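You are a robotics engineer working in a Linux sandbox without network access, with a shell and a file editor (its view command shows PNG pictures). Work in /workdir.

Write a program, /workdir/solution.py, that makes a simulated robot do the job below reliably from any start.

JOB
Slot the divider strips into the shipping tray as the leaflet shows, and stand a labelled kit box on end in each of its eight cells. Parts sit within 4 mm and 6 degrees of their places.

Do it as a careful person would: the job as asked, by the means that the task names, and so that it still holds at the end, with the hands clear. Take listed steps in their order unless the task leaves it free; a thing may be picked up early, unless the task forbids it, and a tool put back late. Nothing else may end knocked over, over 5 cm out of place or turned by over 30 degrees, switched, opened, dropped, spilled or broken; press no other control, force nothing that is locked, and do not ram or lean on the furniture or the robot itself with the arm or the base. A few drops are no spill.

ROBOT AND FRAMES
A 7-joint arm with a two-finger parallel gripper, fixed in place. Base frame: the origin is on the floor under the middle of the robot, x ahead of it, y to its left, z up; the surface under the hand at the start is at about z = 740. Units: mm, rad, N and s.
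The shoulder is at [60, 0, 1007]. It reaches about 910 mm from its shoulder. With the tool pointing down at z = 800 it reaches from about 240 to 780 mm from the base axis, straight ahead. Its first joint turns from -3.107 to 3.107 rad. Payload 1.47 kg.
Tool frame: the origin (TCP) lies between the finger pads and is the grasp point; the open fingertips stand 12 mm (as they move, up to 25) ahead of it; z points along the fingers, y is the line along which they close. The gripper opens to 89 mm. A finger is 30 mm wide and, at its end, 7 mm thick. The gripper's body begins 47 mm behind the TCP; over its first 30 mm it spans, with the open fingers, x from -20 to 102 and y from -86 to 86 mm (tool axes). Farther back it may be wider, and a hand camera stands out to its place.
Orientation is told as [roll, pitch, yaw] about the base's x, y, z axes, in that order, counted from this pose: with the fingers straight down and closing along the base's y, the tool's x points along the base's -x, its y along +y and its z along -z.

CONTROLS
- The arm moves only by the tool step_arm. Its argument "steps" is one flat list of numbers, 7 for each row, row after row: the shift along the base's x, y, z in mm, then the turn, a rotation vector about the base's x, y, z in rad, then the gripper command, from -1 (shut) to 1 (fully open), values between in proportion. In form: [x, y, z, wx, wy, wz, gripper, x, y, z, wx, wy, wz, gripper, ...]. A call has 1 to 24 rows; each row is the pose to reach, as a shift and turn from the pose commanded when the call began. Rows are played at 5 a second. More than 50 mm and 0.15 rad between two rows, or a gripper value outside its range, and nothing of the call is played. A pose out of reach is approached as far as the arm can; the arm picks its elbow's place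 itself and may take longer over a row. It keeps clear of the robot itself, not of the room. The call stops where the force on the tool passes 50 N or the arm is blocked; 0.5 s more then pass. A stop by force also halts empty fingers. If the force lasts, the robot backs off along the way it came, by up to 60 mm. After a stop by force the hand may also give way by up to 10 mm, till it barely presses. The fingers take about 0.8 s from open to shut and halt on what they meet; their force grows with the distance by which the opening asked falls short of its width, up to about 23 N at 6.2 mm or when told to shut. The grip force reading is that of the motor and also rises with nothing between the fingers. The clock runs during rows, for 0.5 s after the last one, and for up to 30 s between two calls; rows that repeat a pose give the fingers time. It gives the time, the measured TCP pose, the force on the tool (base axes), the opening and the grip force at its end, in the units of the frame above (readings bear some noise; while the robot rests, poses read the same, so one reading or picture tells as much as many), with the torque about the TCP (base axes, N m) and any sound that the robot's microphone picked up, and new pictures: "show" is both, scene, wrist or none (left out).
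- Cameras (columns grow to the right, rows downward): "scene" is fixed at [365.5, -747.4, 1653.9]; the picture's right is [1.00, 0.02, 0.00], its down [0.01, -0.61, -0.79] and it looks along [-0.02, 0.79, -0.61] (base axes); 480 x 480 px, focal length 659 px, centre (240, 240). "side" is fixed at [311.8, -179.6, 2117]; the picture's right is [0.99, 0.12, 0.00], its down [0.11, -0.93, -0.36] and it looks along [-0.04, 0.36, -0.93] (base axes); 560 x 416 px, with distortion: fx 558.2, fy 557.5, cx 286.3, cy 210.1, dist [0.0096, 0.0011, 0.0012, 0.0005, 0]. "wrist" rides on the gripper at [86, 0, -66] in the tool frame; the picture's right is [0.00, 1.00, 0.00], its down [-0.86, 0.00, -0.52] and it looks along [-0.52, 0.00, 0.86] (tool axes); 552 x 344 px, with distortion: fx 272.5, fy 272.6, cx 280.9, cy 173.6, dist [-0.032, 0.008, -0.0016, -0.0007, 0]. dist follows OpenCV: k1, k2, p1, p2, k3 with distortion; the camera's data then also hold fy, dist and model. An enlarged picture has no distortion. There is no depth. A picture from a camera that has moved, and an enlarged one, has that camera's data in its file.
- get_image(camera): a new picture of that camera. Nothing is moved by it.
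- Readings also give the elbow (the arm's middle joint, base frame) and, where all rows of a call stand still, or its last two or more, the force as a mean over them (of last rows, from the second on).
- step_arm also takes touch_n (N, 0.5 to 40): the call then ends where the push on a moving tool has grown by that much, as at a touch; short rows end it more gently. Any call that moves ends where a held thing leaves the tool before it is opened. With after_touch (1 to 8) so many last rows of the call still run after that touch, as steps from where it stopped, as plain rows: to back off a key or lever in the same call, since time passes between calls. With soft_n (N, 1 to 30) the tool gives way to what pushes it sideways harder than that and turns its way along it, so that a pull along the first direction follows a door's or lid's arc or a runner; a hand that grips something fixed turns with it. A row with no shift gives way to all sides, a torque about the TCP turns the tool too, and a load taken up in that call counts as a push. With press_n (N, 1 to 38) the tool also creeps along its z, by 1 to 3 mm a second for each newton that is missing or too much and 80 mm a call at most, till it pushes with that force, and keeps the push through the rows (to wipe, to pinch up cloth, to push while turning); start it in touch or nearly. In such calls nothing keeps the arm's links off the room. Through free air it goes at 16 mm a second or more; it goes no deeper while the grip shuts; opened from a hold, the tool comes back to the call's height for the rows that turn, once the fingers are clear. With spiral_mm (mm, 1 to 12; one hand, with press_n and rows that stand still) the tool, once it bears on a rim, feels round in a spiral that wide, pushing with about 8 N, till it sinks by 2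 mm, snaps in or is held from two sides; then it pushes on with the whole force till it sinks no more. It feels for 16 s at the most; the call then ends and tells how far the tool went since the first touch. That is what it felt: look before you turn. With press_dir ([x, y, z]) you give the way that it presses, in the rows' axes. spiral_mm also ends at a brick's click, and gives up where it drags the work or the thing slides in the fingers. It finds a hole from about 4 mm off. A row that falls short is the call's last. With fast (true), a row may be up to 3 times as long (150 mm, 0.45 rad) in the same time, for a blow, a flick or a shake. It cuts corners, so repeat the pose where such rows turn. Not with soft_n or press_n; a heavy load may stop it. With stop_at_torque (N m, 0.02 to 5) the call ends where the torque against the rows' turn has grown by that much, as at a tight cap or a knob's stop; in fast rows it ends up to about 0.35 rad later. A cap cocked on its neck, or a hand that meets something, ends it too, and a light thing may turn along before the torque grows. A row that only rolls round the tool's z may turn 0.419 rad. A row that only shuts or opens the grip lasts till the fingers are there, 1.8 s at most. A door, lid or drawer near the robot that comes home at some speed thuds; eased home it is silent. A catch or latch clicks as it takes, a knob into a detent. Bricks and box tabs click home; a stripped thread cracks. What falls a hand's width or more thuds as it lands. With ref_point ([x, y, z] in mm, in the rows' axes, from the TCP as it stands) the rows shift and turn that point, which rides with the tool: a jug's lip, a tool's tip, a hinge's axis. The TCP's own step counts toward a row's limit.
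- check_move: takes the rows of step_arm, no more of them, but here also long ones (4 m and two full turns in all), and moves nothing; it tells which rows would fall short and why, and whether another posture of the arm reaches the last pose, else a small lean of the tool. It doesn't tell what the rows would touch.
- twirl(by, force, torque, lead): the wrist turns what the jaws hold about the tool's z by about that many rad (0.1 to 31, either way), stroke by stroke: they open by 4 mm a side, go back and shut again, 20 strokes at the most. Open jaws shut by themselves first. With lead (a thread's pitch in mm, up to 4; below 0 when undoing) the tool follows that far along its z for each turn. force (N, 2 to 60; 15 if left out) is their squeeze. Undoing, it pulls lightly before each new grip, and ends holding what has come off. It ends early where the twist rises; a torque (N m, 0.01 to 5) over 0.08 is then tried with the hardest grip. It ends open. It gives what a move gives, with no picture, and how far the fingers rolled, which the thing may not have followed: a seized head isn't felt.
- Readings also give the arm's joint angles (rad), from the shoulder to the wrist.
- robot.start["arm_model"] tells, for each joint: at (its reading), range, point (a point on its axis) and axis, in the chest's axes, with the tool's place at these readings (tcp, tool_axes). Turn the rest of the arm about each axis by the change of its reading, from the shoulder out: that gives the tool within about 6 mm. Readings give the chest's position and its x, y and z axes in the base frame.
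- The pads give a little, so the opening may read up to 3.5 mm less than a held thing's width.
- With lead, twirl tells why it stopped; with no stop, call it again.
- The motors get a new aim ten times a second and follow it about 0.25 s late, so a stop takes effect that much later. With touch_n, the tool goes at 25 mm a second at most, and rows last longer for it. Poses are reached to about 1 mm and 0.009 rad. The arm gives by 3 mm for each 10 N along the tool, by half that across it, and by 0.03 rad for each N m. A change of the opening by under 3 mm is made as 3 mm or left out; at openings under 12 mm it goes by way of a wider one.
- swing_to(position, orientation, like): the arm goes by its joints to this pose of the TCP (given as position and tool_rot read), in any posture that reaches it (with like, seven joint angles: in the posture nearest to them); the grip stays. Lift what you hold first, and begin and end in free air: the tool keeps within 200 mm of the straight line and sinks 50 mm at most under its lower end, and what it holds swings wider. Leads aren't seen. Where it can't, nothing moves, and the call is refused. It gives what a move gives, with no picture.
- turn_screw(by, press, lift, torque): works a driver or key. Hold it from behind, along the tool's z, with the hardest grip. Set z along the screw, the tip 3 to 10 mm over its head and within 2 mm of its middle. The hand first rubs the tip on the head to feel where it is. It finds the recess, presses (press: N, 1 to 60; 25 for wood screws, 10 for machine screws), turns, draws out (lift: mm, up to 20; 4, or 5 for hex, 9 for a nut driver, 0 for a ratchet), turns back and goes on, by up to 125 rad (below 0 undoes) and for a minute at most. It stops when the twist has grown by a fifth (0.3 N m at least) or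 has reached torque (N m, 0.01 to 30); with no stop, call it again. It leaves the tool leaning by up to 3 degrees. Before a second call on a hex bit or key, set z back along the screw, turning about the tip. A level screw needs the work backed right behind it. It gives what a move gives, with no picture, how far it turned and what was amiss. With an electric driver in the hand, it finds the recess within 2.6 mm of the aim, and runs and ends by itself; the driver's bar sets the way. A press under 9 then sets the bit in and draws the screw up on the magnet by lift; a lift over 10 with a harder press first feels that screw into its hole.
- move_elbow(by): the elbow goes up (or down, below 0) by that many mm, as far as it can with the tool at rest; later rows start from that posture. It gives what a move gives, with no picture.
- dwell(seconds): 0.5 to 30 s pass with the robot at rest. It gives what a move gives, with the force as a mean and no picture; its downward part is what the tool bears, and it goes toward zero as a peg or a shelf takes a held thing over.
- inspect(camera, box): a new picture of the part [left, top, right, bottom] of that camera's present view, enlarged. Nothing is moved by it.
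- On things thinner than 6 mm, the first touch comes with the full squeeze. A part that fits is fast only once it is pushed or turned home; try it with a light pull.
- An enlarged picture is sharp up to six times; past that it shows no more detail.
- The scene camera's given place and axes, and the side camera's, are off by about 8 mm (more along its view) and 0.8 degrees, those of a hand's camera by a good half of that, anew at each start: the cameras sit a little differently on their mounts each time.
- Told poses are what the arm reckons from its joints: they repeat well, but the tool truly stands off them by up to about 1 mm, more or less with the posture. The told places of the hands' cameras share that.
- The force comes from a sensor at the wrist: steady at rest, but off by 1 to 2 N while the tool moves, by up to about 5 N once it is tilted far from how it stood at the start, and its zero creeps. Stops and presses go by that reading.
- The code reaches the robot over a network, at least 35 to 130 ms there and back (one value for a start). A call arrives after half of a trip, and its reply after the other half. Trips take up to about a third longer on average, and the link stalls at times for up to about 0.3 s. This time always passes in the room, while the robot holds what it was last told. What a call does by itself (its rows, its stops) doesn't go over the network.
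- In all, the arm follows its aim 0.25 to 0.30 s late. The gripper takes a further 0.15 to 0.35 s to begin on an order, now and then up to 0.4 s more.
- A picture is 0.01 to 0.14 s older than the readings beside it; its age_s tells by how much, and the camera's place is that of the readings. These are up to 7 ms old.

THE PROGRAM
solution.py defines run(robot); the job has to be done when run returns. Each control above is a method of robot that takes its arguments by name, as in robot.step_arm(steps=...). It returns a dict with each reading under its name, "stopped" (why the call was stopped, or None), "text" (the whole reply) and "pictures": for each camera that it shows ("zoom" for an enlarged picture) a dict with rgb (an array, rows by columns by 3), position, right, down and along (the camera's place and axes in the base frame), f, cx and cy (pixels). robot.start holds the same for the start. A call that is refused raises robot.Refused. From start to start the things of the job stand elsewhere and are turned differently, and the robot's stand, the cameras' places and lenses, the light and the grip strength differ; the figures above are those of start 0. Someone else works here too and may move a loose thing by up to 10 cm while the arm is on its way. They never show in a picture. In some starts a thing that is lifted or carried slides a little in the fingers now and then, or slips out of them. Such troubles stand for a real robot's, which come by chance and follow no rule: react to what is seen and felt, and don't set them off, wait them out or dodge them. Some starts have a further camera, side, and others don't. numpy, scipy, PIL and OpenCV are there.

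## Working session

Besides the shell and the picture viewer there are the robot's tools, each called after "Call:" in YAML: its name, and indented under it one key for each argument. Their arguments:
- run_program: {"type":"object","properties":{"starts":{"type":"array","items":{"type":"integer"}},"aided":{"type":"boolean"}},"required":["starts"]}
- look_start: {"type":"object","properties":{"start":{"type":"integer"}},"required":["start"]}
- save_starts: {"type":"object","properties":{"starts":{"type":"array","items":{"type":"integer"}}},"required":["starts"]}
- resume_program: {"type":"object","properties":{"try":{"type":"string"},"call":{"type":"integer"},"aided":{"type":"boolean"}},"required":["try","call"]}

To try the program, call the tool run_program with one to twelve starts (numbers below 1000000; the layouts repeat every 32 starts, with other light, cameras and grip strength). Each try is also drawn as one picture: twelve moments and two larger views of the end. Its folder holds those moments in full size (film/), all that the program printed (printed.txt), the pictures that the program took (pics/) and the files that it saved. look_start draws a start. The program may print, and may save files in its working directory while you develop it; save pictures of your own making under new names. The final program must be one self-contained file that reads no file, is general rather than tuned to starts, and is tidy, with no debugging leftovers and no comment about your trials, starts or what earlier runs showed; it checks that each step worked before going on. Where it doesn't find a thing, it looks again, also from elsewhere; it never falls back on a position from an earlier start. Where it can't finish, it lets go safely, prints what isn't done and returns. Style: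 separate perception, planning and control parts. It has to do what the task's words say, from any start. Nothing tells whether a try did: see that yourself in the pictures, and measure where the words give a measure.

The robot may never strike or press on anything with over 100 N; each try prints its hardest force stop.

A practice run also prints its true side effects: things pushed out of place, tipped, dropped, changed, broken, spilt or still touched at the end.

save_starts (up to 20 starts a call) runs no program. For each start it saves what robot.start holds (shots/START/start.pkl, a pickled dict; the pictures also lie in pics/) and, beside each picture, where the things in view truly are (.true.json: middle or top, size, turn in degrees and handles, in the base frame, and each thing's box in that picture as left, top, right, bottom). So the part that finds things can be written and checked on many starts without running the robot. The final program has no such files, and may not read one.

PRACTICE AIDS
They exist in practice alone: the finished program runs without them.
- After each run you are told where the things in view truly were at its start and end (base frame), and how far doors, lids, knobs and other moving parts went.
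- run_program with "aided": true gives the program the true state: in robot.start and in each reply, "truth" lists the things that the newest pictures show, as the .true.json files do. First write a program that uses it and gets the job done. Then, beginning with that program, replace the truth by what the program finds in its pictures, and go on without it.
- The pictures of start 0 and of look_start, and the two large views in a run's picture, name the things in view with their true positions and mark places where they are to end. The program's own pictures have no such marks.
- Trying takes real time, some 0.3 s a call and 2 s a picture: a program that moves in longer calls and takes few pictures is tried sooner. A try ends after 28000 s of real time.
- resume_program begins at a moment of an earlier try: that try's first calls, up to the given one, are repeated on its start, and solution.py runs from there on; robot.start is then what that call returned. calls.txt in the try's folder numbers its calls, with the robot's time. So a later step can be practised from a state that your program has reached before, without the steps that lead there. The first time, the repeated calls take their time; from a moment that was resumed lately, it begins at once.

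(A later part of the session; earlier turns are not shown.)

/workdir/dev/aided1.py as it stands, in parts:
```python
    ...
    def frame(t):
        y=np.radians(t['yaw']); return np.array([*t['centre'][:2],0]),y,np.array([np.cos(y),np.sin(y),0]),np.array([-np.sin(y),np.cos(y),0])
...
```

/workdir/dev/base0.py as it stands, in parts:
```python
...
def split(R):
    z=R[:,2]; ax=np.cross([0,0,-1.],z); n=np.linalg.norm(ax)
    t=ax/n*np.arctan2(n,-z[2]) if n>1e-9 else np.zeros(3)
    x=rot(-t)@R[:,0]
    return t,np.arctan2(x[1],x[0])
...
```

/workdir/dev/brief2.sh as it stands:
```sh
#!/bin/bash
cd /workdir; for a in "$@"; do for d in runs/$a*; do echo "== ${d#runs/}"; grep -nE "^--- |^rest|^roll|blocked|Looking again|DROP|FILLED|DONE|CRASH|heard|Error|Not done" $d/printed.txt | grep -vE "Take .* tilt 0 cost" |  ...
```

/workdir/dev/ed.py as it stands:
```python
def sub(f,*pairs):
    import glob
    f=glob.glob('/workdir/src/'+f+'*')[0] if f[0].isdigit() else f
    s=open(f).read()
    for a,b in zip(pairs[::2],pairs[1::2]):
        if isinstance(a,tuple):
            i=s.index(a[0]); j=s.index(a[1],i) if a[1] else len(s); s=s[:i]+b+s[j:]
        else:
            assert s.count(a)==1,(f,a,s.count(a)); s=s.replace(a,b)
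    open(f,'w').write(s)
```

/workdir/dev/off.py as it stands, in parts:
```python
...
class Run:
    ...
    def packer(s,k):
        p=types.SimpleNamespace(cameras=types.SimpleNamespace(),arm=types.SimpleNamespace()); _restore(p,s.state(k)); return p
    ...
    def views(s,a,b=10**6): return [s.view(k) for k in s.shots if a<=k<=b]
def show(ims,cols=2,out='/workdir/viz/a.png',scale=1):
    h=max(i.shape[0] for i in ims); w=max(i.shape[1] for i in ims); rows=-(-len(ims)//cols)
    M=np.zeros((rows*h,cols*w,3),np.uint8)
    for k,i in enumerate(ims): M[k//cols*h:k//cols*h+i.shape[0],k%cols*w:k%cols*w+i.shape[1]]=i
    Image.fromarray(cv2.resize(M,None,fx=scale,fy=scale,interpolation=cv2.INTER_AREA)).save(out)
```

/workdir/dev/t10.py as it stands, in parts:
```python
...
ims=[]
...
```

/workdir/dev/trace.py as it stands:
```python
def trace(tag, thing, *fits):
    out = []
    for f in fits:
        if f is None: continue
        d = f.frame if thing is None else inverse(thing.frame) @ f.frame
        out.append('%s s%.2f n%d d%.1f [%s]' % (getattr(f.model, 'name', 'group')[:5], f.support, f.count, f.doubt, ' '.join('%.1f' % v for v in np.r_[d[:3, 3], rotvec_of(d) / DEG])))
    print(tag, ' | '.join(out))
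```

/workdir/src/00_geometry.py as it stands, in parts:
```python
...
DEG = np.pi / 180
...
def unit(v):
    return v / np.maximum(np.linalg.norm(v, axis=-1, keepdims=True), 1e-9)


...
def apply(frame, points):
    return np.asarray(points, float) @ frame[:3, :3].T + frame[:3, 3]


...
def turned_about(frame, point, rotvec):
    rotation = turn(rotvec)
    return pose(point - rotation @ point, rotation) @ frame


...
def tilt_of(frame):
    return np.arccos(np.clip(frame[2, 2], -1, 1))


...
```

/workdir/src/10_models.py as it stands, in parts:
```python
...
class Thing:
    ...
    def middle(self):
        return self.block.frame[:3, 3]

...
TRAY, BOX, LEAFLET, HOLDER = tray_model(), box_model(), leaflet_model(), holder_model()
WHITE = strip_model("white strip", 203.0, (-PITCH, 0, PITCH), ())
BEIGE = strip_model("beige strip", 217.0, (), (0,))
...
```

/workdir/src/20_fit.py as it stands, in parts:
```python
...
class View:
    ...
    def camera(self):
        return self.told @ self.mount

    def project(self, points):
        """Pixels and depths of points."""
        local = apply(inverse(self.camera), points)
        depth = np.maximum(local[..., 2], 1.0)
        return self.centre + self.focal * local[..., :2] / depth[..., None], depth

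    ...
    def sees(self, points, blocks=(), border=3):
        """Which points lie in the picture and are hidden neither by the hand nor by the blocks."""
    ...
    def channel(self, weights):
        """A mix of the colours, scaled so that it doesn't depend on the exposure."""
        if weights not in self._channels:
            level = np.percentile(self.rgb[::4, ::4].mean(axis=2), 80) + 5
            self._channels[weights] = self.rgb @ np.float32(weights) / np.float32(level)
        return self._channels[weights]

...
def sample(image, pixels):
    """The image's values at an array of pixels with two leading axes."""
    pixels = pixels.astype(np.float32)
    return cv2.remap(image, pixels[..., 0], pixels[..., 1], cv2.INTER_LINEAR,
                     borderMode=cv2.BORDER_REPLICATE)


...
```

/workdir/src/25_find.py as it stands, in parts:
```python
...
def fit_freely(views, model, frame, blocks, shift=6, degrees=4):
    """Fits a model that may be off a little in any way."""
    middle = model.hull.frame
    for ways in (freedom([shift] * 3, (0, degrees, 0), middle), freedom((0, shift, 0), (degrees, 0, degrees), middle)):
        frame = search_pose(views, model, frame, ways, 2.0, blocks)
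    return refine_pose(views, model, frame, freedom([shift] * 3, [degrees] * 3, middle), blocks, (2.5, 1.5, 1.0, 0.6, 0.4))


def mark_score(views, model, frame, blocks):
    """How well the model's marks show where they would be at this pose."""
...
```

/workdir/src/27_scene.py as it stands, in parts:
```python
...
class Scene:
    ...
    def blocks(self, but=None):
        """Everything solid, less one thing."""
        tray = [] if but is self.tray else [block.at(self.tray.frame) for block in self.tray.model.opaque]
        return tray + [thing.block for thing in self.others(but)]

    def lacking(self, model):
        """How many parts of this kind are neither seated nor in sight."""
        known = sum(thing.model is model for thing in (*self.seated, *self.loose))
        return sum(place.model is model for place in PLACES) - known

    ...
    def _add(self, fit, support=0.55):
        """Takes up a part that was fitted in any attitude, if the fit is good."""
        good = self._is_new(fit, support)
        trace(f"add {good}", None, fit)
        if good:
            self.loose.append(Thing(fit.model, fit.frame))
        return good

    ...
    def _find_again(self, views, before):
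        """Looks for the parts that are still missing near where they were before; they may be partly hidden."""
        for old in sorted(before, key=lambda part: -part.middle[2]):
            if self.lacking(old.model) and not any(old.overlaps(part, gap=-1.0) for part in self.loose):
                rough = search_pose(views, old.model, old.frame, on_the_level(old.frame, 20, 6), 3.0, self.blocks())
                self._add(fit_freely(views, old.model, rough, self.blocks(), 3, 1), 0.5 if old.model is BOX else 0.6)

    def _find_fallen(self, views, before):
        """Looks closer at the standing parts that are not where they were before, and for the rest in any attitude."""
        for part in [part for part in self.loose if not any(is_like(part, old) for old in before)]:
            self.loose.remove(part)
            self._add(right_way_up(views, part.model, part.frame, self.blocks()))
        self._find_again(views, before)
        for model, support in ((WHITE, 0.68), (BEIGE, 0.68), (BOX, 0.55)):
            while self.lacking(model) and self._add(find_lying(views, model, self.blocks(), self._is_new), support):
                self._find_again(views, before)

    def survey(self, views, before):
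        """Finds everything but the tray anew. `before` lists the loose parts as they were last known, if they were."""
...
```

```bash
cd /workdir; dev/brief2.sh 063 | grep -vE ":roll|DROP plan|emulated|thud" | cut -c1-125
```

```text
== 063_start108
120:DROP at call 98 [  4.48   3.63 118.29]
159:--- place 2 Take [468.18 212.94 824.95] tilt 90 cost 68 open 89.0 depth 10 lean 12 
168:rest [201.17 418.16 892.  ] tilt 90 lean 0 
177:--- place 2 Take [220.49 378.88 892.  ] tilt 90 cost 16 open 26.0 depth None lean 90 
351:DROP at call 318 [-207.39    4.04   85.18]
512:--- place 11 Slide [222.61 404.15 760.96] tilt 90 
548:--- place 11 Roll [262.28 432.53 761.18] tilt 90 
592:--- place 11 Take [207.72 489.98 788.57] tilt 90 cost 45 open 64.0 depth None lean 0 
600:rest [280.75 511.06 789.  ] tilt 90 lean 0 
608:--- place 11 Take [208.46 490.49 789.  ] tilt 90 cost 34 open 64.0 depth None lean 30 
615:rest [207.91 491.44 740.  ] tilt 0 lean 60 
656:DONE
== 063_start109
181:DROP at call 144 [137.46  -3.81 129.12]
396:DROP at call 346 [-207.09   13.13   84.83]
542:DONE
== 063_start110
59:DROP at call 40 [211.83 -69.18 121.38]
103:Looking again: no white strip is there to be taken.
143:Looking again: no white strip is there to be taken.
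146:NOT DONE
== 063_start111
118:DROP at call 96 [  0.36  -0.16 116.33]
158:--- place 2 Take [435.07 268.29 839.59] tilt 10 cost 12 open 26.0 depth None lean 10 
273:DROP at call 239 [-207.73   13.46   85.18]
475:Looking again: the arm stopped in row 8: the held thing left the tool; the commanded pose is now the measured one.
559:DONE
== 063_start112
122:DROP at call 100 [215.84  33.53 117.28]
197:--- place 3 Take [705.49 154.62 789.14] tilt 176 cost 101 open 26.0 depth None lean 15 
204:Looking again: there is no room to put the beige strip down.
240:--- place 3 Take [705.05 159.38 789.57] tilt 176 cost 108 open 26.0 depth None lean 15 
246:rest [232.15 363.69 892.  ] tilt 90 lean 90 
257:--- place 3 Take [233.06 406.35 892.  ] tilt 90 cost 82 open 89.0 depth 10 lean 0 
268:rest [207.19 429.32 892.  ] tilt 90 lean 0 
278:--- place 3 Take [232.76 393.62 892.  ] tilt 90 cost 16 open 26.0 depth None lean 90 
393:Looking again: the beige strip didn't go into its place.
394:rest [215.23 435.12 892.  ] tilt 90 lean 90 
441:--- place 3 Take [236.61 396.96 892.78] tilt 90 cost 16 open 26.0 depth None lean 90 
562:Looking again: the beige strip didn't go into its place.
563:rest [215.66 435.15 893.67] tilt 90 lean 90 
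610:--- place 3 Take [236.6  397.56 892.67] tilt 90 cost 18 open 26.0 depth None lean 90 
727:Looking again: the beige strip didn't go into its place.
728:rest [207.82 429.43 893.96] tilt 91 lean 91 
775:--- place 3 Slide [233.68 399.32 892.7 ] tilt 90 
822:--- place 3 Take [267.05 385.66 892.74] tilt 89 cost 100 open 89.0 depth 10 lean 1 
831:rest [231.6  427.51 892.94] tilt 90 lean 0 
840:--- place 3 Take [253.28 388.45 892.77] tilt 90 cost 16 open 26.0 depth None lean 90 
887:Looking again: the arm stopped in row 5: the held thing left the tool; the commanded pose is now the measured one.
933:Looking again: the arm stopped in row 9: the held thing left the tool; the commanded pose is now the measured one.
1091:DROP at call 1000 [-287.35  -18.85  177.72]
1241:rest [338.69 595.61 740.  ] tilt 0 lean 6 
1281:Looking again: no kit box is there to be taken.
1339:Looking again: no kit box is there to be taken.
1342:NOT DONE
== 063_start113
118:DROP at call 97 [182.62  -0.42 117.21]
455:rest [307.61 593.49 740.  ] tilt 0 lean 4 
462:DROP at call 425 [-353.12   85.42   -1.17]
464:rest [307.37 593.76 740.  ] tilt 0 lean 4 
534:DONE
== 063_start114
148:DROP at call 128 [284.6  -72.18 117.2 ]
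184:--- place 3 Take [591.58  66.26 789.31] tilt 179 cost 88 open 26.0 depth None lean 60 
192:rest [185.29 372.87 892.  ] tilt 90 lean 90 
205:--- place 3 Take [147.77 350.28 892.  ] tilt 90 cost 82 open 89.0 depth 10 lean 0 
215:rest [132.81 384.42 892.  ] tilt 90 lean 0 
225:--- place 3 Take [156.34 347.72 892.  ] tilt 90 cost 16 open 26.0 depth None lean 90 
345:Looking again: the beige strip didn't go into its place.
346:rest [125.22 378.03 892.  ] tilt 90 lean 90 
391:--- place 3 Take [155.78 349.93 892.65] tilt 90 cost 16 open 26.0 depth None lean 90 
512:Looking again: the beige strip didn't go into its place.
513:rest [132.35 385.16 892.78] tilt 90 lean 90 
558:--- place 3 Take [156.35 348.39 892.56] tilt 90 cost 26 open 26.0 depth None lean 90 
674:Looking again: the beige strip didn't go into its place.
675:rest [132.36 384.87 892.84] tilt 90 lean 90 
720:--- place 3 Slide [155.59 348.31 892.8 ] tilt 90 
766:Looking again: no beige strip is there to be taken.
799:Looking again: no beige strip is there to be taken.
802:NOT DONE
== 063_start115
146:DROP at call 124 [234.35  55.55 117.35]
189:--- place 3 Take [667.32 114.01 763.48] tilt 90 cost 105 open 89.0 depth 1 lean 0 
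201:rest [219.56 411.9  892.  ] tilt 90 lean 0 
210:--- place 3 Take [238.74 372.18 892.  ] tilt 90 cost 16 open 26.0 depth None lean 90 
286:Looking again: the arm stopped in row 5: the held thing left the tool; the commanded pose is now the measured one.
363:Looking again: the arm stopped in row 5: the held thing left the tool; the commanded pose is now the measured one.
559:DROP at call 510 [-261.28  107.27  133.66]
589:--- place 10 Slide [297.55 463.48 761.01] tilt 90 
627:--- place 10 Slide [177.12 588.64 760.76] tilt 90 
669:--- place 10 Slide [268.1  424.34 761.47] tilt 90 
708:--- place 10 Roll [323.67 495.57 760.93] tilt 90 
756:--- place 10 Take [245.51 481.17 788.45] tilt 90 cost 45 open 64.0 depth None lean 0 
763:rest [339.38 656.46 789.  ] tilt 90 lean 0 
771:--- place 10 Take [344.92 580.39 789.  ] tilt 90 cost 42 open 64.0 depth None lean 15 
778:rest [344.46 532.81 740.  ] tilt 0 lean 76 
816:--- place 11 Slide [140.22 616.81 760.34] tilt 90 
851:--- place 11 Slide [ 94.37 610.21 759.92] tilt 90 
887:--- place 11 Roll [ 92.77 560.27 760.38] tilt 90 
933:--- place 11 Take [171.72 553.15 788.05] tilt 90 cost 46 open 64.0 depth None lean 15 
940:rest [121.85 552.91 740.  ] tilt 0 lean 75 
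1000:DONE
```

```bash
cd /workdir; ls runs/063_start112/pics | wc -l; grep -nE "marks|^add|^lying|^notch" runs/063_start112/printed.txt | sed -n 1,24p | cut -c1-150; echo;  grep -nE "marks|^add|^lying" runs/063_start114/printed.txt | head -12 | cut -c1-150; cat src/25_find.py
```

```text
874
32:notch 0.56 
34:notch 0.97 
36:notch 0.96 
38:notch 0.96 
153:notch 0.97 
155:notch 0.97 
158:  marks 0.00 0.00 
159:add True beige s0.82 n1061 d0.1 [704.9 151.7 833.0 -174.9 20.1 -0.6]
234:notch 0.97 
237:  marks 0.00 0.02 
238:add True beige s0.90 n1184 d0.1 [705.9 162.5 833.4 174.6 -20.4 -0.9]
437:add True beige s0.82 n1138 d0.1 [215.9 435.8 892.8 88.0 22.2 21.9]
438:add True kit b s0.64 n542 d0.4 [290.8 448.3 740.4 0.1 0.2 -39.8]
439:add True kit b s0.60 n349 d0.4 [232.6 401.8 741.5 -0.0 0.3 -47.3]
606:add True beige s0.84 n1159 d0.1 [216.2 436.6 892.7 88.1 21.8 21.5]
607:add True kit b s0.60 n362 d0.4 [232.1 402.3 741.6 0.1 0.6 -47.5]
608:add True kit b s0.66 n525 d0.4 [291.1 448.3 740.1 0.1 0.1 -39.8]
771:add True beige s0.83 n1165 d0.1 [203.1 430.9 892.7 85.0 34.6 34.3]
772:add True kit b s0.56 n320 d0.5 [232.5 401.9 741.8 0.0 0.4 -47.3]
773:add True kit b s0.57 n306 d0.9 [290.4 448.9 740.4 0.0 0.6 -39.8]
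813:add False beige s0.35 n479 d0.1 [221.5 431.3 892.7 85.0 35.5 34.8]
814:add False kit b s0.36 n621 d0.3 [249.7 394.8 740.8 0.0 0.3 -45.5]
815:add False kit b s0.33 n689 d0.3 [295.0 446.1 740.5 0.1 0.1 -39.0]
816:lying 30 lines 52288 guesses beige s0.74 n1067 d0.1 [298.5 354.9 892.3 -84.3 -35.3 35.9] | beige s0.74 n1064 d0.1 [298.5 354.9 892.3 41.9 -99.9 -1

181:  marks 0.00 0.01 
182:add True beige s0.85 n1260 d0.1 [591.9 66.8 833.3 172.3 -49.4 -0.4]
387:add True beige s0.82 n1036 d0.1 [122.9 379.1 892.5 -44.2 98.4 -98.6]
388:add True kit b s0.65 n422 d0.4 [153.1 353.1 740.8 -0.1 -0.1 -42.0]
389:add True kit b s0.70 n621 d0.3 [181.6 424.7 740.8 0.0 0.0 -32.2]
554:add True beige s0.80 n981 d0.1 [132.7 385.5 892.5 -31.7 108.7 -108.8]
555:add True kit b s0.73 n735 d0.3 [181.4 424.6 740.9 0.0 0.1 -32.1]
556:add True kit b s0.67 n313 d0.5 [153.3 352.9 740.9 0.0 -0.1 -42.1]
716:add True beige s0.77 n949 d0.1 [131.7 385.2 892.7 -32.0 108.5 -108.6]
717:add True kit b s0.75 n757 d0.3 [181.4 424.8 740.8 0.1 0.1 -32.1]
718:add True kit b s0.67 n311 d0.5 [153.1 353.3 741.1 0.1 0.1 -41.9]
758:  marks 1.69 0.04 
# ======================================================================================
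# Perception: finding parts whose place isn't known
# ======================================================================================

class EdgeMap:
    """A picture's straight edges, and for each direction a half-size map of its edges and bright lines."""

    DIRECTIONS = 16
    CHANCE = 0.3   # a response that speaks neither for nor against a guess

    def __init__(self, view, channel):
        self.view = view
        image = view.channel(channel)
        lines = cv2.createLineSegmentDetector().detect(np.uint8(np.clip(image * 140, 0, 255)))[0]
        lines = np.zeros((0, 2, 2)) if lines is None else lines.reshape(-1, 2, 2)
        self.lines = lines[np.linalg.norm(lines[:, 1] - lines[:, 0], axis=1) > 16]
        dy, dx = (ndimage.gaussian_filter(image, 0.9, order=order) for order in ((1, 0), (0, 1)))
        slope, way = np.hypot(dx, dy), np.arctan2(dy, dx)
        angles = np.arange(self.DIRECTIONS, dtype=np.float32) * np.float32(2 * np.pi / self.DIRECTIONS)
        edges = [slope / (slope + Scan.CONTRAST) * (np.cos(way - angle) > 0.95) for angle in angles]
        near = [cv2.warpAffine(edge, np.float32([[1, 0, 1.5 * np.cos(angle)], [0, 1, 1.5 * np.sin(angle)]]),
                               image.shape[::-1]) for edge, angle in zip(edges, angles)]
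        half = self.DIRECTIONS // 2
        kinds = [edges, np.maximum(edges, np.roll(edges, half, axis=0)),
                 np.sqrt(np.multiply(near, np.roll(near, half, axis=0)))]
        shown = view.open_pixels()[::2, ::2]
        self.maps = np.array([[np.int8((cv2.blur(cv2.dilate(layer, np.ones((5, 5))), (3, 3))[::2, ::2] - self.CHANCE)
                                       * 100 * shown) for layer in kind] for kind in kinds])

    def score(self, model, chosen, frames):
        """How much the picture speaks for each of many poses, going by the chosen model points."""
        local = np.float32(inverse(self.view.camera) @ frames)
        x, y, depth = np.moveaxis(local[:, :3, :3] @ np.float32(model.points[chosen].T) + local[:, :3, 3:], 1, 0)
        depth = np.maximum(depth, 1)
        x, y = x / depth, y / depth

        def in_picture(vectors):
            turned = local[:, :3, :3] @ np.float32(vectors[chosen].T)
            return turned[:, 0] - x * turned[:, 2], turned[:, 1] - y * turned[:, 2]

        (run_x, run_y), (in_x, in_y) = in_picture(model.tangents), in_picture(model.across)
        normal = np.arctan2(-run_x, run_y) + np.float32(np.pi) * (run_y * in_x < run_x * in_y)
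        way = np.rint(normal * (self.DIRECTIONS / 2 / np.pi)).astype(int) % self.DIRECTIONS
        rows, columns = (np.clip(np.rint((value * self.view.focal + centre) / 2), 0, size - 1).astype(int)
                         for value, centre, size in zip((y, x), self.view.centre[::-1], self.maps.shape[2:]))
        eyes = -np.einsum("nij,ni->nj", local[:, :3, :3], local[:, :3, 3])
        shown = eyes @ model.facing[chosen].T >= np.sum(model.facing * model.points, axis=1)[chosen]
        return (self.maps[model.kinds[chosen], way, rows, columns] * shown).sum(axis=1) / (100 * len(chosen))


def seen_from_above(model, frame, points):
    """Which of the model's points lie on its upper side."""
    above = apply(frame, points) + 10 * Z
    hidden = np.zeros(len(above), bool)
    for block in model.opaque:
        hidden |= block.grown(9).at(frame).hides(above, frame[:3, 3] + 1e5 * Z)
    return ~hidden


def level_guesses(edge_map, model, attitude):
    """Poses that lay a level edge of the model, turned and shifted on the level, on a line of the picture."""
    guesses = []
    upper = seen_from_above(model, attitude, np.mean(model.straights, axis=1))
    for start, end in apply(attitude, model.straights)[upper]:
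        if abs(end[2] - start[2]) > 1:
            continue
        length = np.linalg.norm(end - start)
        lines = edge_map.view.on_level(edge_map.lines, start[2])
        lines = np.concatenate([lines, lines[:, ::-1]])
        runs = lines[:, 1] - lines[:, 0]
        lack = length - np.linalg.norm(runs, axis=1)
        keep = (lack > -25) & (lack < 0.7 * length)
        yaws = np.arctan2(runs[keep, 1], runs[keep, 0]) - np.arctan2(*(end - start)[1::-1])
        moves = np.tile(np.eye(4), (len(yaws), 1, 1))
        moves[:, :2, :2] = np.moveaxis([[np.cos(yaws), -np.sin(yaws)], [np.sin(yaws), np.cos(yaws)]], 2, 0)
        for share in (-0.5, 0, 0.5):
            middles = lines[keep].mean(axis=1) + share * lack[keep, None] * unit(runs[keep])
            moves[:, :3, 3] = middles - moves[:, :3, :3] @ ((start + end) / 2)
            guesses.append(moves @ attitude)
    return np.concatenate(guesses)


def best_guesses(views, model, guesses, chosen, count):
    """The best of many guessed poses, no two of them alike."""
    chosen = chosen[::len(chosen) // 90 + 1]
    scores = np.zeros(len(guesses))
    for view, first in itertools.product(views, range(0, len(guesses), 4000)):
        scores[first:first + 4000] += view.edges(model.channel).score(model, chosen, guesses[first:first + 4000])
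    corners = guesses[:, :3, :3] @ model.hull.corners().T + guesses[:, :3, 3:]
    best = []
    while len(best) < count and np.any(scores > 0):
        k = np.argmax(scores)
        best.append(guesses[k])
        scores[np.linalg.norm(corners - corners[k], axis=1).max(axis=1) < 14] = 0
    return best


def find_resting(views, model, attitude, count, blocks=(), wanted=None):
    """Fits of a model that rests in a known attitude at a known height, best first.

    `wanted` tells for an array of middles which of them are of interest.
    """
    guesses = np.concatenate([level_guesses(view.edges(model.channel), model, attitude) for view in views])
    if wanted:
        guesses = guesses[wanted((guesses @ model.hull.frame)[:, :3, 3])]
    upper = np.flatnonzero(seen_from_above(model, attitude, model.points))
    fits = [fit_pose(views, model, guess, on_the_level(guess, 8, 4), blocks, 2.0)
            for guess in best_guesses(views, model, guesses, upper, count)]
    return sorted(fits, key=lambda fit: -fit.merit)


def crossed_lines(first, second):
    """End points of the lines in space that could account for an edge in each of two pictures."""
    eye, other_eye = first.view.camera[:3, 3], second.view.camera[:3, 3]
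    rays, other_rays = first.view.rays(first.lines), second.view.rays(second.lines)
    planes = unit(np.cross(other_rays[:, 0], other_rays[:, 1]))
    depths = (planes @ (other_eye - eye))[:, None] / (np.einsum("nkd,md->nmk", rays, planes) + 1e-9)
    ends = eye + depths[..., None] * rays[:, None]
    runs = second.lines[:, 1] - second.lines[:, 0]
    shares = np.einsum("nmkd,md->nmk", second.view.project(ends)[0] - second.lines[:, :1],
                       runs / np.sum(runs ** 2, axis=1, keepdims=True))
    overlap = np.ptp(np.clip(shares, 0, 1), axis=2) / np.maximum(np.ptp(shares, axis=2), 1)
    lengths = np.linalg.norm(ends[:, :, 1] - ends[:, :, 0], axis=2)
    low = ((ends[..., 2] > TABLE - 5) & (ends[..., 2] < TABLE + 270)).all(axis=2)
    return ends[low & (overlap > 0.35) & (lengths > 35) & (lengths < 225)]


def lines_in_space(views, channel, known, count):
    """The straight edges that most views agree on, less those of the known blocks."""
    maps = [view.edges(channel) for view in views]
    lines = np.concatenate([crossed_lines(a, b) for a, b in itertools.combinations(maps, 2)])
    for block in known:
        lines = lines[block.distance(0.8 * lines + 0.2 * lines[:, ::-1]).max(axis=1) > 3]
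    ruler = Model("line", (1, 0, 0), channel, 0.1)
    ruler.add(EITHER, [0 * X, X])
    frames = np.zeros((len(lines), 4, 4))
    frames[:, :3, 0], frames[:, :3, 3], frames[:, 3, 3] = lines[:, 1] - lines[:, 0], lines[:, 0], 1
    votes = np.array([edges.score(ruler, np.arange(10), frames) * edges.view.sees(lines.mean(axis=1), known)
                      for edges in maps])
    scores = votes.sum(axis=0) / (np.sum(votes != 0, axis=0) + 3) * np.linalg.norm(frames[:, :3, 0], axis=1) ** 0.3
    best = []
    while len(best) < count and np.any(scores > 0):
        start, end = lines[np.argmax(scores)]
        best.append((start, end))
        scores[np.linalg.norm(np.cross(lines - start, unit(end - start)), axis=2).max(axis=1) < 5] = 0
    return best


def spun_guesses(model, line):
    """Poses that lay an edge of the model on a line in space, turned about it in small steps."""
    def along(start, end):
        return pose((start + end) / 2, turn(swing_between(X, end - start + 1e-6 * Y)))

    spins = np.array([along(*line) @ pose(axes=turn(X * angle * DEG)) for angle in range(0, 360, 5)])
    guesses = [np.zeros((0, 4, 4))]
    for start, end in model.straights:
        lack = np.linalg.norm(end - start) - np.linalg.norm(line[1] - line[0])
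        if -25 < lack < 0.6 * np.linalg.norm(end - start):
            for slide, way in itertools.product(np.unique(np.round(lack / 8 * np.array([-1, 0, 1]))), (np.eye(4), HALF_TURN)):
                guesses.append(spins @ (pose(4 * slide * X) @ way @ inverse(along(start, end))))
    return np.concatenate(guesses)


def fit_freely(views, model, frame, blocks, shift=6, degrees=4):
    """Fits a model that may be off a little in any way."""
    middle = model.hull.frame
    for ways in (freedom([shift] * 3, (0, degrees, 0), middle), freedom((0, shift, 0), (degrees, 0, degrees), middle)):
        frame = search_pose(views, model, frame, ways, 2.0, blocks)
    return refine_pose(views, model, frame, freedom([shift] * 3, [degrees] * 3, middle), blocks, (2.5, 1.5, 1.0, 0.6, 0.4))


def mark_score(views, model, frame, blocks):
    """How well the model's marks show where they would be at this pose."""
    total = 0.0
    for view, mark in itertools.product(views, model.marks):
        points = apply(frame, np.array([mark.bright, mark.dark])[:, None] + np.outer(np.linspace(-1, 1, 7), mark.run))
        frontal = unit(view.camera[:3, 3] - points[0, 3]) @ frame[:3, :3] @ mark.facing
        if frontal > 0.25 and view.sees(points, blocks).all():
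            bright, dark = sample(view.channel(mark.channel), view.project(points)[0]).mean(axis=1)
            total += frontal * np.clip(bright - dark, -0.3, 0.3)
    return total


def right_way_up(views, model, frame, blocks):
    """Fits a part whose outline is known: its edges tell its front from its back, its marks its top from its foot."""
    def flipped(frame, axis):
        return frame @ turned_about(np.eye(4), model.hull.frame[:3, 3], np.pi * axis)

    frame = max((fit_freely(views, model, flipped(frame, axis), blocks, 4, 2) for axis in (0 * Z, Z)),
                key=lambda fit: fit.merit).frame
    trace(f"  marks {mark_score(views, model, frame, blocks):.2f} {mark_score(views, model, flipped(frame, Y), blocks):.2f}", None)
    frame = max((frame, flipped(frame, Y)), key=lambda frame: mark_score(views, model, frame, blocks))
    return fit_freely(views, model, frame, blocks, 4, 2)


def find_lying(views, model, blocks, wanted):
    """The best of the wanted fits of a model in any attitude, apart from the known blocks."""
    lines = lines_in_space(views, model.channel, blocks, 30)
    guesses = np.concatenate([spun_guesses(model, line) for line in lines] + [np.zeros((0, 4, 4))])
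    corners = np.swapaxes(guesses[:, :3, :3] @ model.hull.corners().T + guesses[:, :3, 3:], 1, 2)
    keep = corners[..., 2].min(axis=1) > TABLE - 10
    for block in blocks:
        keep[keep] = block.distance(corners[keep].mean(axis=1)) > model.hull.half[1] - 6
    fits = [fit_freely(views, model, guess, blocks)
            for guess in best_guesses(views, model, guesses[keep], np.arange(len(model.points)), 10)]
    trace(f"lying {len(lines)} lines {keep.sum()} guesses", None, *fits)
    best = max(filter(wanted, fits), key=lambda fit: fit.merit, default=Fit(model, np.eye(4)))
    return right_way_up(views, model, best.frame, blocks)
```

```bash
cd /workdir && cat > dev/t21.py <<'EOF'
exec(open('/workdir/dev/off.py').read())
R=Run(sys.argv[1]); a,b=int(sys.argv[2]),int(sys.argv[3]); V=R.views(a,b); sc=R.packer(b+1).scene
part=[p for p in sc.loose if p.model is not BOX and not p.upright][0]; blocks=sc.blocks(but=part); ims=[]
flip=part.frame@turned_about(np.eye(4),part.model.hull.frame[:3,3],np.pi*Y)
print([ (t['centre'],t['tilt']) for t in V[0].truth if 'divider' in t['name']])
for v in V:
    row=[]
    for f in (part.frame,flip):
        for mark in part.model.marks:
            pts=apply(f,np.array([mark.bright,mark.dark])[:,None]+np.outer(np.linspace(-1,1,7),mark.run))
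            fr=unit(v.camera[:3,3]-pts[0,3])@f[:3,:3]@mark.facing
            if fr>0.25 and v.sees(pts).all(): row.append((f is flip,round(float(fr),2),bool(v.sees(pts,blocks).all()),round(float(np.diff(sample(v.channel(mark.channel),v.project(pts)[0]).mean(axis=1))[0]),2)))
    if row:
        print(v.call,row); p=v.project(part.middle)[0].astype(int); im=np.pad(v.rgb.astype(np.uint8),((200,200),(200,200),(0,0)))
        ims.append(im[p[1]+50:p[1]+350,p[0]+50:p[0]+350])
show(ims[:8],4)
EOF
sed -n '123,127p;160,163p;196,199p' runs/063_start112/printed.txt | cut -c1-90; grep -B1 -m1 "find tray" runs/063_start112/printed.txt | cut -c1-50
```

```text
Looking again: the held thing left the tool (emulated).
  #101 t170 [679.1, 205.8, 933.7] [-0.002, 0.002, 2.777] [-0.2, 0.0, 0.4] 16.0 
  #102 t172 [679.4, 206.3, 978.1] [-0.002, 0.002, 2.777] [0.1, 0.3, 0.4] 16.0 
  #103 t174 [675.1, 205.3, 1110.0] [-0.066, 0.087, 2.775] [-0.2, 0.0, 0.4] 88.7 
  #104 t177 [403.2, 290.8, 1110.3] [0.0, 0.0, -0.867] [0.4, -0.2, 0.8] 88.7 
stock [('kit b', 502.0, 587.0, 0), ('kit b', 353.0, 510.0, 0), ('kit b', 202.0, 565.0, 0),
--- place 2 Take [683.19 100.92 789.  ] tilt 0 cost 0 open 20.0 depth None lean 0 
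  #130 t238 [439.4, 479.1, 998.1] [-0.149, -0.028, -1.618] [-0.4, 0.1, 0.5] 69.5 
  #131 t242 [716.0, 93.8, 936.0] [0.002, -0.002, 2.913] [-0.4, 0.0, 0.3] 69.5 
at place beige s0.95 n455 d0.3 [-0.1 -0.1 0.1 0.4 0.2 0.1]
--- place 3 Take [705.49 154.62 789.14] tilt 176 cost 101 open 26.0 depth None lean 15 
  #165 t294 [589.2, 232.5, 945.5] [0.122, 0.065, -2.082] [-0.6, 0.0, 0.6] 25.6 
  #166 t298 [727.0, 141.7, 902.2] [0.072, -0.257, -0.248] [-0.7, 0.5, 0.6] 25.6 
  #127 t214 [8.2, 558.5, 1059.0] [0.0, 0.307, 0.12
find tray tray s0.92 n1910 d0.1 [-0.2 -0.1 0.1 0.0
```

```bash
cd /workdir && python3 dev/t21.py 063_start112 104 129
```

```text
[([473.0, 348.0, 791.0], 0), ([684.0, 101.0, 789.0], 0), ([707.0, 155.0, 789.0], 4), ([508.0, 384.0, 791.0], 0)]
106 [(False, 0.25, True, 0.0)]
111 [(False, 0.39, True, -0.01), (False, 0.39, True, 0.01), (True, 0.35, False, -0.16), (True, 0.34, False, -0.15)]
113 [(False, 0.32, True, 0.01), (False, 0.33, True, 0.01), (True, 0.29, False, -0.1), (True, 0.29, False, -0.09)]
118 [(True, 0.25, False, -0.2), (True, 0.25, False, -0.19)]
122 [(False, 0.41, True, -0.0), (False, 0.41, True, 0.0), (True, 0.38, False, -0.2), (True, 0.39, False, -0.24)]
```

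View /workdir/viz/a.png

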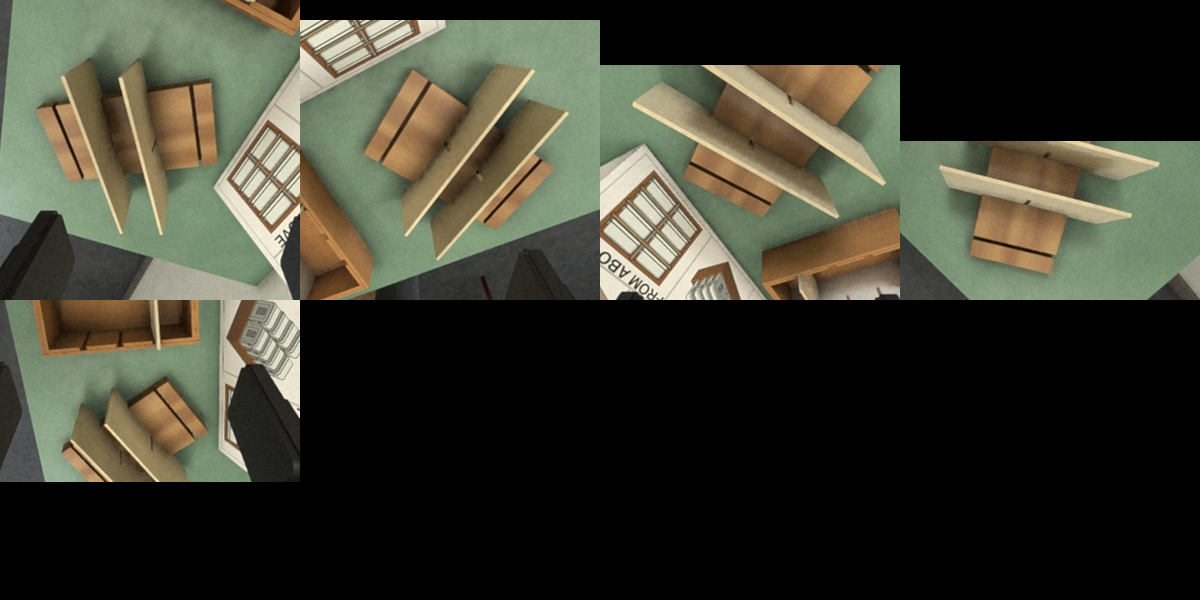

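```bash
cd /workdir && cat > /tmp/e.py <<'EOF'
exec(open('/workdir/dev/ed.py').read())
sub('25', ('    """How well the model\'s marks show', "def find_lying"), '''    """How well the model's marks show where they would be at this pose; one that doesn't show counts against it."""
    total = 0.0
    for view, mark in itertools.product(views, model.marks):
        points = apply(frame, np.array([mark.bright, mark.dark])[:, None] + np.outer(np.linspace(-1, 1, 7), mark.run))
        frontal = unit(view.camera[:3, 3] - points[0, 3]) @ frame[:3, :3] @ mark.facing
        seen = view.sees(points, blocks).all(axis=0)
        if frontal > 0.25 and seen.sum() > 2:
            bright, dark = sample(view.channel(mark.channel), view.project(points[:, seen])[0]).mean(axis=1)
            total += frontal * seen.mean() * (np.clip(bright - dark, -0.3, 0.3) - 0.04)
    return total


def flipped(model, frame, axis):
    """The pose after half a turn about the part's middle."""
    return frame @ turned_about(np.eye(4), model.hull.frame[:3, 3], np.pi * axis)


def right_way_up(views, model, frame, blocks, doubt=0.0):
    """The pose, turned over if the part's marks speak for that by more than the doubt."""
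    other = flipped(model, frame, Y)
    trace(f"  marks {mark_score(views, model, frame, blocks):.2f} {mark_score(views, model, other, blocks):.2f}", None)
    return other if mark_score(views, model, other, blocks) > mark_score(views, model, frame, blocks) + doubt else frame


def fit_any_way(views, model, frame, blocks, doubt=0.0):
    """Fits a part whose outline is known: its edges tell its front from its back, its marks its top from its foot."""
    fit = max((fit_freely(views, model, flipped(model, frame, axis), blocks, 4, 2) for axis in (0 * Z, Z)),
              key=lambda fit: fit.merit)
    return fit_freely(views, model, right_way_up(views, model, fit.frame, blocks, doubt), blocks, 4, 2)


''', "    return right_way_up(views, model, best.frame, blocks)", "    return fit_any_way(views, model, best.frame, blocks)")
sub('27', "self._add(right_way_up(views, part.model, part.frame, self.blocks()))", "self._add(fit_any_way(views, part.model, part.frame, self.blocks(), doubt=0.1))",
"""                self._add(fit_freely(views, old.model, rough, self.blocks(), 3, 1), 0.5""", """                rough = right_way_up(views, old.model, rough, self.blocks(), doubt=0.3)
                self._add(fit_freely(views, old.model, rough, self.blocks(), 3, 1), 0.5""")
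EOF
python3 /tmp/e.py; cat > dev/t22.py <<'EOF'
"""replays every survey of a run; compares with the truth"""
exec(open('/workdir/dev/off.py').read())
import io
for d in sys.argv[1:]:
    d,_,lim=d.partition(':'); R=Run(d); n=0
    swings=[k for k,(nm,kw,r) in enumerate(R.log) if nm=='swing_to' and abs(kw['position'][2]-1110)<1]
    for a in swings[1:]:
        b=next((k for k in range(a,len(R.log)) if R.log[k][2].get('state') and not R.log[k][2]['state']['stale']),None)
        if b is None or not R.files: continue
        V=[v for v in R.views(a,b) if v.cam=='wrist']
        if len(V)<7: continue
        old=R.packer(a).scene; sc=R.packer(b).scene; buf=io.StringIO()
        with contextlib.redirect_stdout(buf): sc.survey(V,old.loose)
        T={tuple(np.round(np.array(t['centre'])/5)):t for v in V for t in v.truth if 'box' in t['name'] or 'divider' in t['name']}.values()
        out=[]
        for p in sc.loose:
            t=min(T,key=lambda t:np.linalg.norm(p.middle-t['centre'])); e=np.linalg.norm(p.middle-t['centre']); dt=tilt_of(p.frame)/DEG-t['tilt']
            if e>4 or abs(dt)>6 or t['tilt']>3: out.append(f"{p.model.name[:5]} err {e:.0f} tilt {tilt_of(p.frame)/DEG:.0f}/{t['tilt']}")
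        print(d,a,'lack',[sc.lacking(m) for m in (WHITE,BEIGE,BOX)],out,[l[8:] for l in buf.getvalue().split('\n') if 'marks' in l],flush=True)
        n+=1
        if lim and n>=int(lim): break
EOF
python3 dev/t22.py 063_start112:3 063_start114:2 063_start108 & python3 dev/t22.py 063_start115 063_start111 063_start110:1 > /tmp/o2; wait; cat /tmp/o2; python3 dev/t19.py 063_start110 | head; python3 dev/t13.py 063_start110
```

```text
063_start112 104 lack [0, 0, 0] ['beige err 2 tilt 4/4'] ['0.03 -0.10 ']
063_start112 176 lack [0, 0, 0] ['beige err 1 tilt 4/4'] ['0.39 -0.06 ']
063_start112 367 lack [0, 0, 0] ['beige err 1 tilt 89/90'] ['-0.38 1.37 ', '0.33 -0.16 ', '0.34 -0.10 ']
063_start114 132 lack [0, 0, 0] [] ['0.21 -0.08 ']
063_start114 329 lack [0, 0, 0] ['beige err 1 tilt 90/90'] ['-0.40 2.18 ', '0.16 -0.12 ', '0.17 -0.16 ']
063_start108 103 lack [0, 0, 0] ['beige err 0 tilt 90/90'] ['3.08 -0.43 ']
063_start108 322 lack [0, 0, 0] ['kit b err 0 tilt 90/90'] ['-1.09 1.59 ']
063_start108 484 lack [0, 0, 1] [] ['0.50 -0.88 ', '1.52 -2.48 ']
063_start108 525 lack [0, 0, 0] ['kit b err 1 tilt 90/90'] ['-0.21 -0.28 ', '-1.94 3.26 ']
063_start108 527 lack [0, 0, 0] ['kit b err 1 tilt 90/90'] ['-0.21 -0.28 ', '-1.94 3.26 ']
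Still running in the background as job /tmp/bash_jobs.1000/1332c9a76533 (pid 2374).
numpy/_core/fromnumeric.py:3860: RuntimeWarning: Mean of empty slice.
  return _methods._mean(a, axis=axis, dtype=dtype,
numpy/_core/_methods.py:144: RuntimeWarning: invalid value encountered in divide
  ret = ret.dtype.type(ret / rcount)
```

View /workdir/viz/a.png

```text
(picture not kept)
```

```bash
cd /workdir; J=/tmp/bash_jobs.1000/1332c9a76533; cat $J/rc 2>/dev/null; tail -n +11 $J/stdout; cat /tmp/o2; ps aux | grep dev/t | head; uptime
```

```text
0
063_start115 128 lack [0, 0, 0] ['beige err 1 tilt 90/90'] ['0.00 0.00 ', '-0.49 3.33 ']
063_start115 252 lack [0, 0, 0] [] ['1.59 -0.31 ']
063_start115 326 lack [0, 0, 0] ['kit b err 0 tilt 89/90'] ['1.53 -1.48 ']
063_start115 514 lack [0, 0, 2] [] ['-2.61 -0.56 ', '-1.74 -0.68 ']
063_start115 552 lack [0, 0, 2] [] ['-2.24 0.98 ', '0.53 -1.08 ', '-1.58 -0.50 ']
063_start115 593 lack [0, 0, 1] ['kit b err 1 tilt 90/90'] ['-0.31 -1.48 ', '-1.54 0.46 ', '-3.21 3.49 ', '-0.31 -1.48 ', '-0.89 -0.41 ']
063_start115 633 lack [0, 0, 1] ['kit b err 0 tilt 90/90'] ['-1.28 -0.17 ', '1.94 -2.17 ', '1.29 -2.42 ']
063_start115 674 lack [0, 0, 0] ['kit b err 1 tilt 90/90', 'kit b err 1 tilt 90/90'] ['-0.34 -0.27 ', '0.88 -1.06 ', '-2.01 3.28 ']
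063_start115 676 lack [0, 0, 0] ['kit b err 1 tilt 90/90', 'kit b err 1 tilt 90/90'] ['-0.34 -0.27 ', '0.88 -1.06 ', '-2.01 3.28 ']
063_start115 776 lack [0, 0, 1] [] ['-0.62 1.13 ', '-2.22 -1.14 ']
063_start115 814 lack [0, 0, 1] [] ['0.19 -0.55 ', '-1.45 -0.69 ']
063_start115 856 lack [0, 0, 0] ['kit b err 1 tilt 90/90'] ['-0.24 -0.24 ', '2.65 -1.65 ']
063_start115 858 lack [0, 0, 0] ['kit b err 1 tilt 90/90'] ['-0.24 -0.24 ', '2.65 -1.65 ']
063_start111 101 lack [0, 0, 0] ['beige err 1 tilt 10/10'] ['-0.03 -0.10 ']
063_start111 243 lack [0, 0, 0] [] ['1.75 -0.42 ']
063_start111 438 lack [0, 0, 0] [] ['1.68 -0.34 ']
[460.  50. 764.] tray frame [ 249. -127.   24.] 90 clear 9.44013947859105
grips 0 0.3295164108276367
rests 12 0
rests 100 0
[45, 0, 0]
063_start110 FAIL 1s
063_start115 128 lack [0, 0, 0] ['beige err 1 tilt 90/90'] ['0.00 0.00 ', '-0.49 3.33 ']
063_start115 252 lack [0, 0, 0] [] ['1.59 -0.31 ']
063_start115 326 lack [0, 0, 0] ['kit b err 0 tilt 89/90'] ['1.53 -1.48 ']
063_start115 514 lack [0, 0, 2] [] ['-2.61 -0.56 ', '-1.74 -0.68 ']
063_start115 552 lack [0, 0, 2] [] ['-2.24 0.98 ', '0.53 -1.08 ', '-1.58 -0.50 ']
063_start115 593 lack [0, 0, 1] ['kit b err 1 tilt 90/90'] ['-0.31 -1.48 ', '-1.54 0.46 ', '-3.21 3.49 ', '-0.31 -1.48 ', '-0.89 -0.41 ']
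063_start115 633 lack [0, 0, 1] ['kit b err 0 tilt 90/90'] ['-1.28 -0.17 ', '1.94 -2.17 ', '1.29 -2.42 ']
063_start115 674 lack [0, 0, 0] ['kit b err 1 tilt 90/90', 'kit b err 1 tilt 90/90'] ['-0.34 -0.27 ', '0.88 -1.06 ', '-2.01 3.28 ']
063_start115 676 lack [0, 0, 0] ['kit b err 1 tilt 90/90', 'kit b err 1 tilt 90/90'] ['-0.34 -0.27 ', '0.88 -1.06 ', '-2.01 3.28 ']
063_start115 776 lack [0, 0, 1] [] ['-0.62 1.13 ', '-2.22 -1.14 ']
063_start115 814 lack [0, 0, 1] [] ['0.19 -0.55 ', '-1.45 -0.69 ']
063_start115 856 lack [0, 0, 0] ['kit b err 1 tilt 90/90'] ['-0.24 -0.24 ', '2.65 -1.65 ']
063_start115 858 lack [0, 0, 0] ['kit b err 1 tilt 90/90'] ['-0.24 -0.24 ', '2.65 -1.65 ']
063_start111 101 lack [0, 0, 0] ['beige err 1 tilt 10/10'] ['-0.03 -0.10 ']
063_start111 243 lack [0, 0, 0] [] ['1.75 -0.42 ']
063_start111 438 lack [0, 0, 0] [] ['1.68 -0.34 ']
agent     2523  0.0  0.0   4320  2672 ?        S    17:44   0:00 grep dev/t
 17:44:27 up  2:03,  0 users,  load average: 0.00, 0.23, 0.47
```

```bash
cd /workdir && grep -E "^(add|stock|---|  marks)" runs/063_start115/printed.txt | grep -A28 -m1 -- "--- place 10" | cut -c1-130; grep -E "^(add|stock|---|  marks)" runs/063_start108/printed.txt | grep -A6 -m1 -- "Slide" | cut -c1-130
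```

```text
--- place 10 Take [349.4  645.47 815.  ] tilt 0 cost 4 open 58.0 depth None lean 4 
add True kit b s0.76 n1355 d0.2 [237.2 508.0 760.9 82.6 41.9 41.8]
  marks -0.41 1.32 
add True kit b s0.77 n1017 d0.2 [250.2 570.3 761.2 62.3 -80.0 -79.2]
stock [('kit b', 298.0, 463.0, 90), ('kit b', 177.0, 589.0, 91), ('leafl', 720.0, 342.0, 0), ('strip', 638.0, 96.0, 0)] 
--- place 10 Slide [297.55 463.48 761.01] tilt 90 
add False kit b s0.20 n372 d0.4 [244.2 517.5 757.9 82.3 42.2 42.3]
add True kit b s0.76 n1050 d0.2 [249.9 570.4 760.5 62.0 -79.3 -79.7]
  marks -0.94 1.76 
add True kit b s0.76 n1242 d0.2 [208.3 469.0 761.0 82.8 41.6 41.3]
stock [('kit b', 177.0, 589.0, 90), ('kit b', 268.0, 424.0, 90), ('leafl', 720.0, 342.0, 0), ('strip', 638.0, 96.0, 0)] 
--- place 10 Slide [177.12 588.64 760.76] tilt 90 
add True kit b s0.76 n1011 d0.2 [208.1 469.3 761.9 83.0 41.8 41.1]
add False kit b s0.34 n549 d0.4 [233.1 561.6 759.9 61.5 -79.8 -81.1]
  marks -0.89 1.72 
add True kit b s0.74 n1146 d0.2 [120.1 544.8 760.5 16.3 119.0 118.6]
stock [('kit b', 268.0, 424.0, 90), ('kit b', 140.0, 617.0, 90), ('leafl', 720.0, 342.0, 0), ('strip', 638.0, 96.0, 0)] 
--- place 10 Slide [268.1  424.34 761.47] tilt 90 
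add False kit b s0.07 n123 d0.9 [187.7 489.0 761.3 82.3 42.8 41.8]
add True kit b s0.78 n892 d0.2 [119.9 544.5 761.2 16.5 119.3 118.6]
  marks 1.69 -1.51 
add True kit b s0.73 n1377 d0.2 [309.9 569.3 760.8 89.6 8.3 8.3]
stock [('kit b', 140.0, 617.0, 90), ('kit b', 324.0, 496.0, 90), ('leafl', 720.0, 343.0, 0), ('strip', 638.0, 97.0, 0)] 
--- place 10 Roll [323.67 495.57 760.93] tilt 90 
add False kit b s0.16 n284 d0.6 [299.6 565.0 757.0 89.2 7.7 7.1]
add True kit b s0.70 n902 d0.2 [119.8 544.6 760.5 16.2 118.9 118.6]
  marks -1.65 3.86 
add True kit b s0.80 n1555 d0.1 [233.5 555.2 788.3 76.0 -64.5 76.0]
stock [('kit b', 140.0, 617.0, 90), ('kit b', 246.0, 481.0, 90), ('leafl', 720.0, 342.0, 0), ('strip', 638.0, 96.0, 0)] 
--- place 11 Slide [222.61 404.15 760.96] tilt 90 
add False kit b s0.33 n558 d0.4 [275.3 445.1 761.7 85.3 -35.2 -36.3]
  marks 1.79 -1.51 
add True kit b s0.75 n1318 d0.2 [315.4 485.5 761.1 85.0 -34.8 -35.7]
stock [('kit b', 262.0, 433.0, 90), ('leafl', 687.0, 388.0, 0), ('strip', 639.0, 102.0, 0)] 
--- place 11 Roll [262.28 432.53 761.18] tilt 90 
add False kit b s0.15 n258 d0.6 [302.9 492.1 752.5 85.1 -33.1 -36.3]
```

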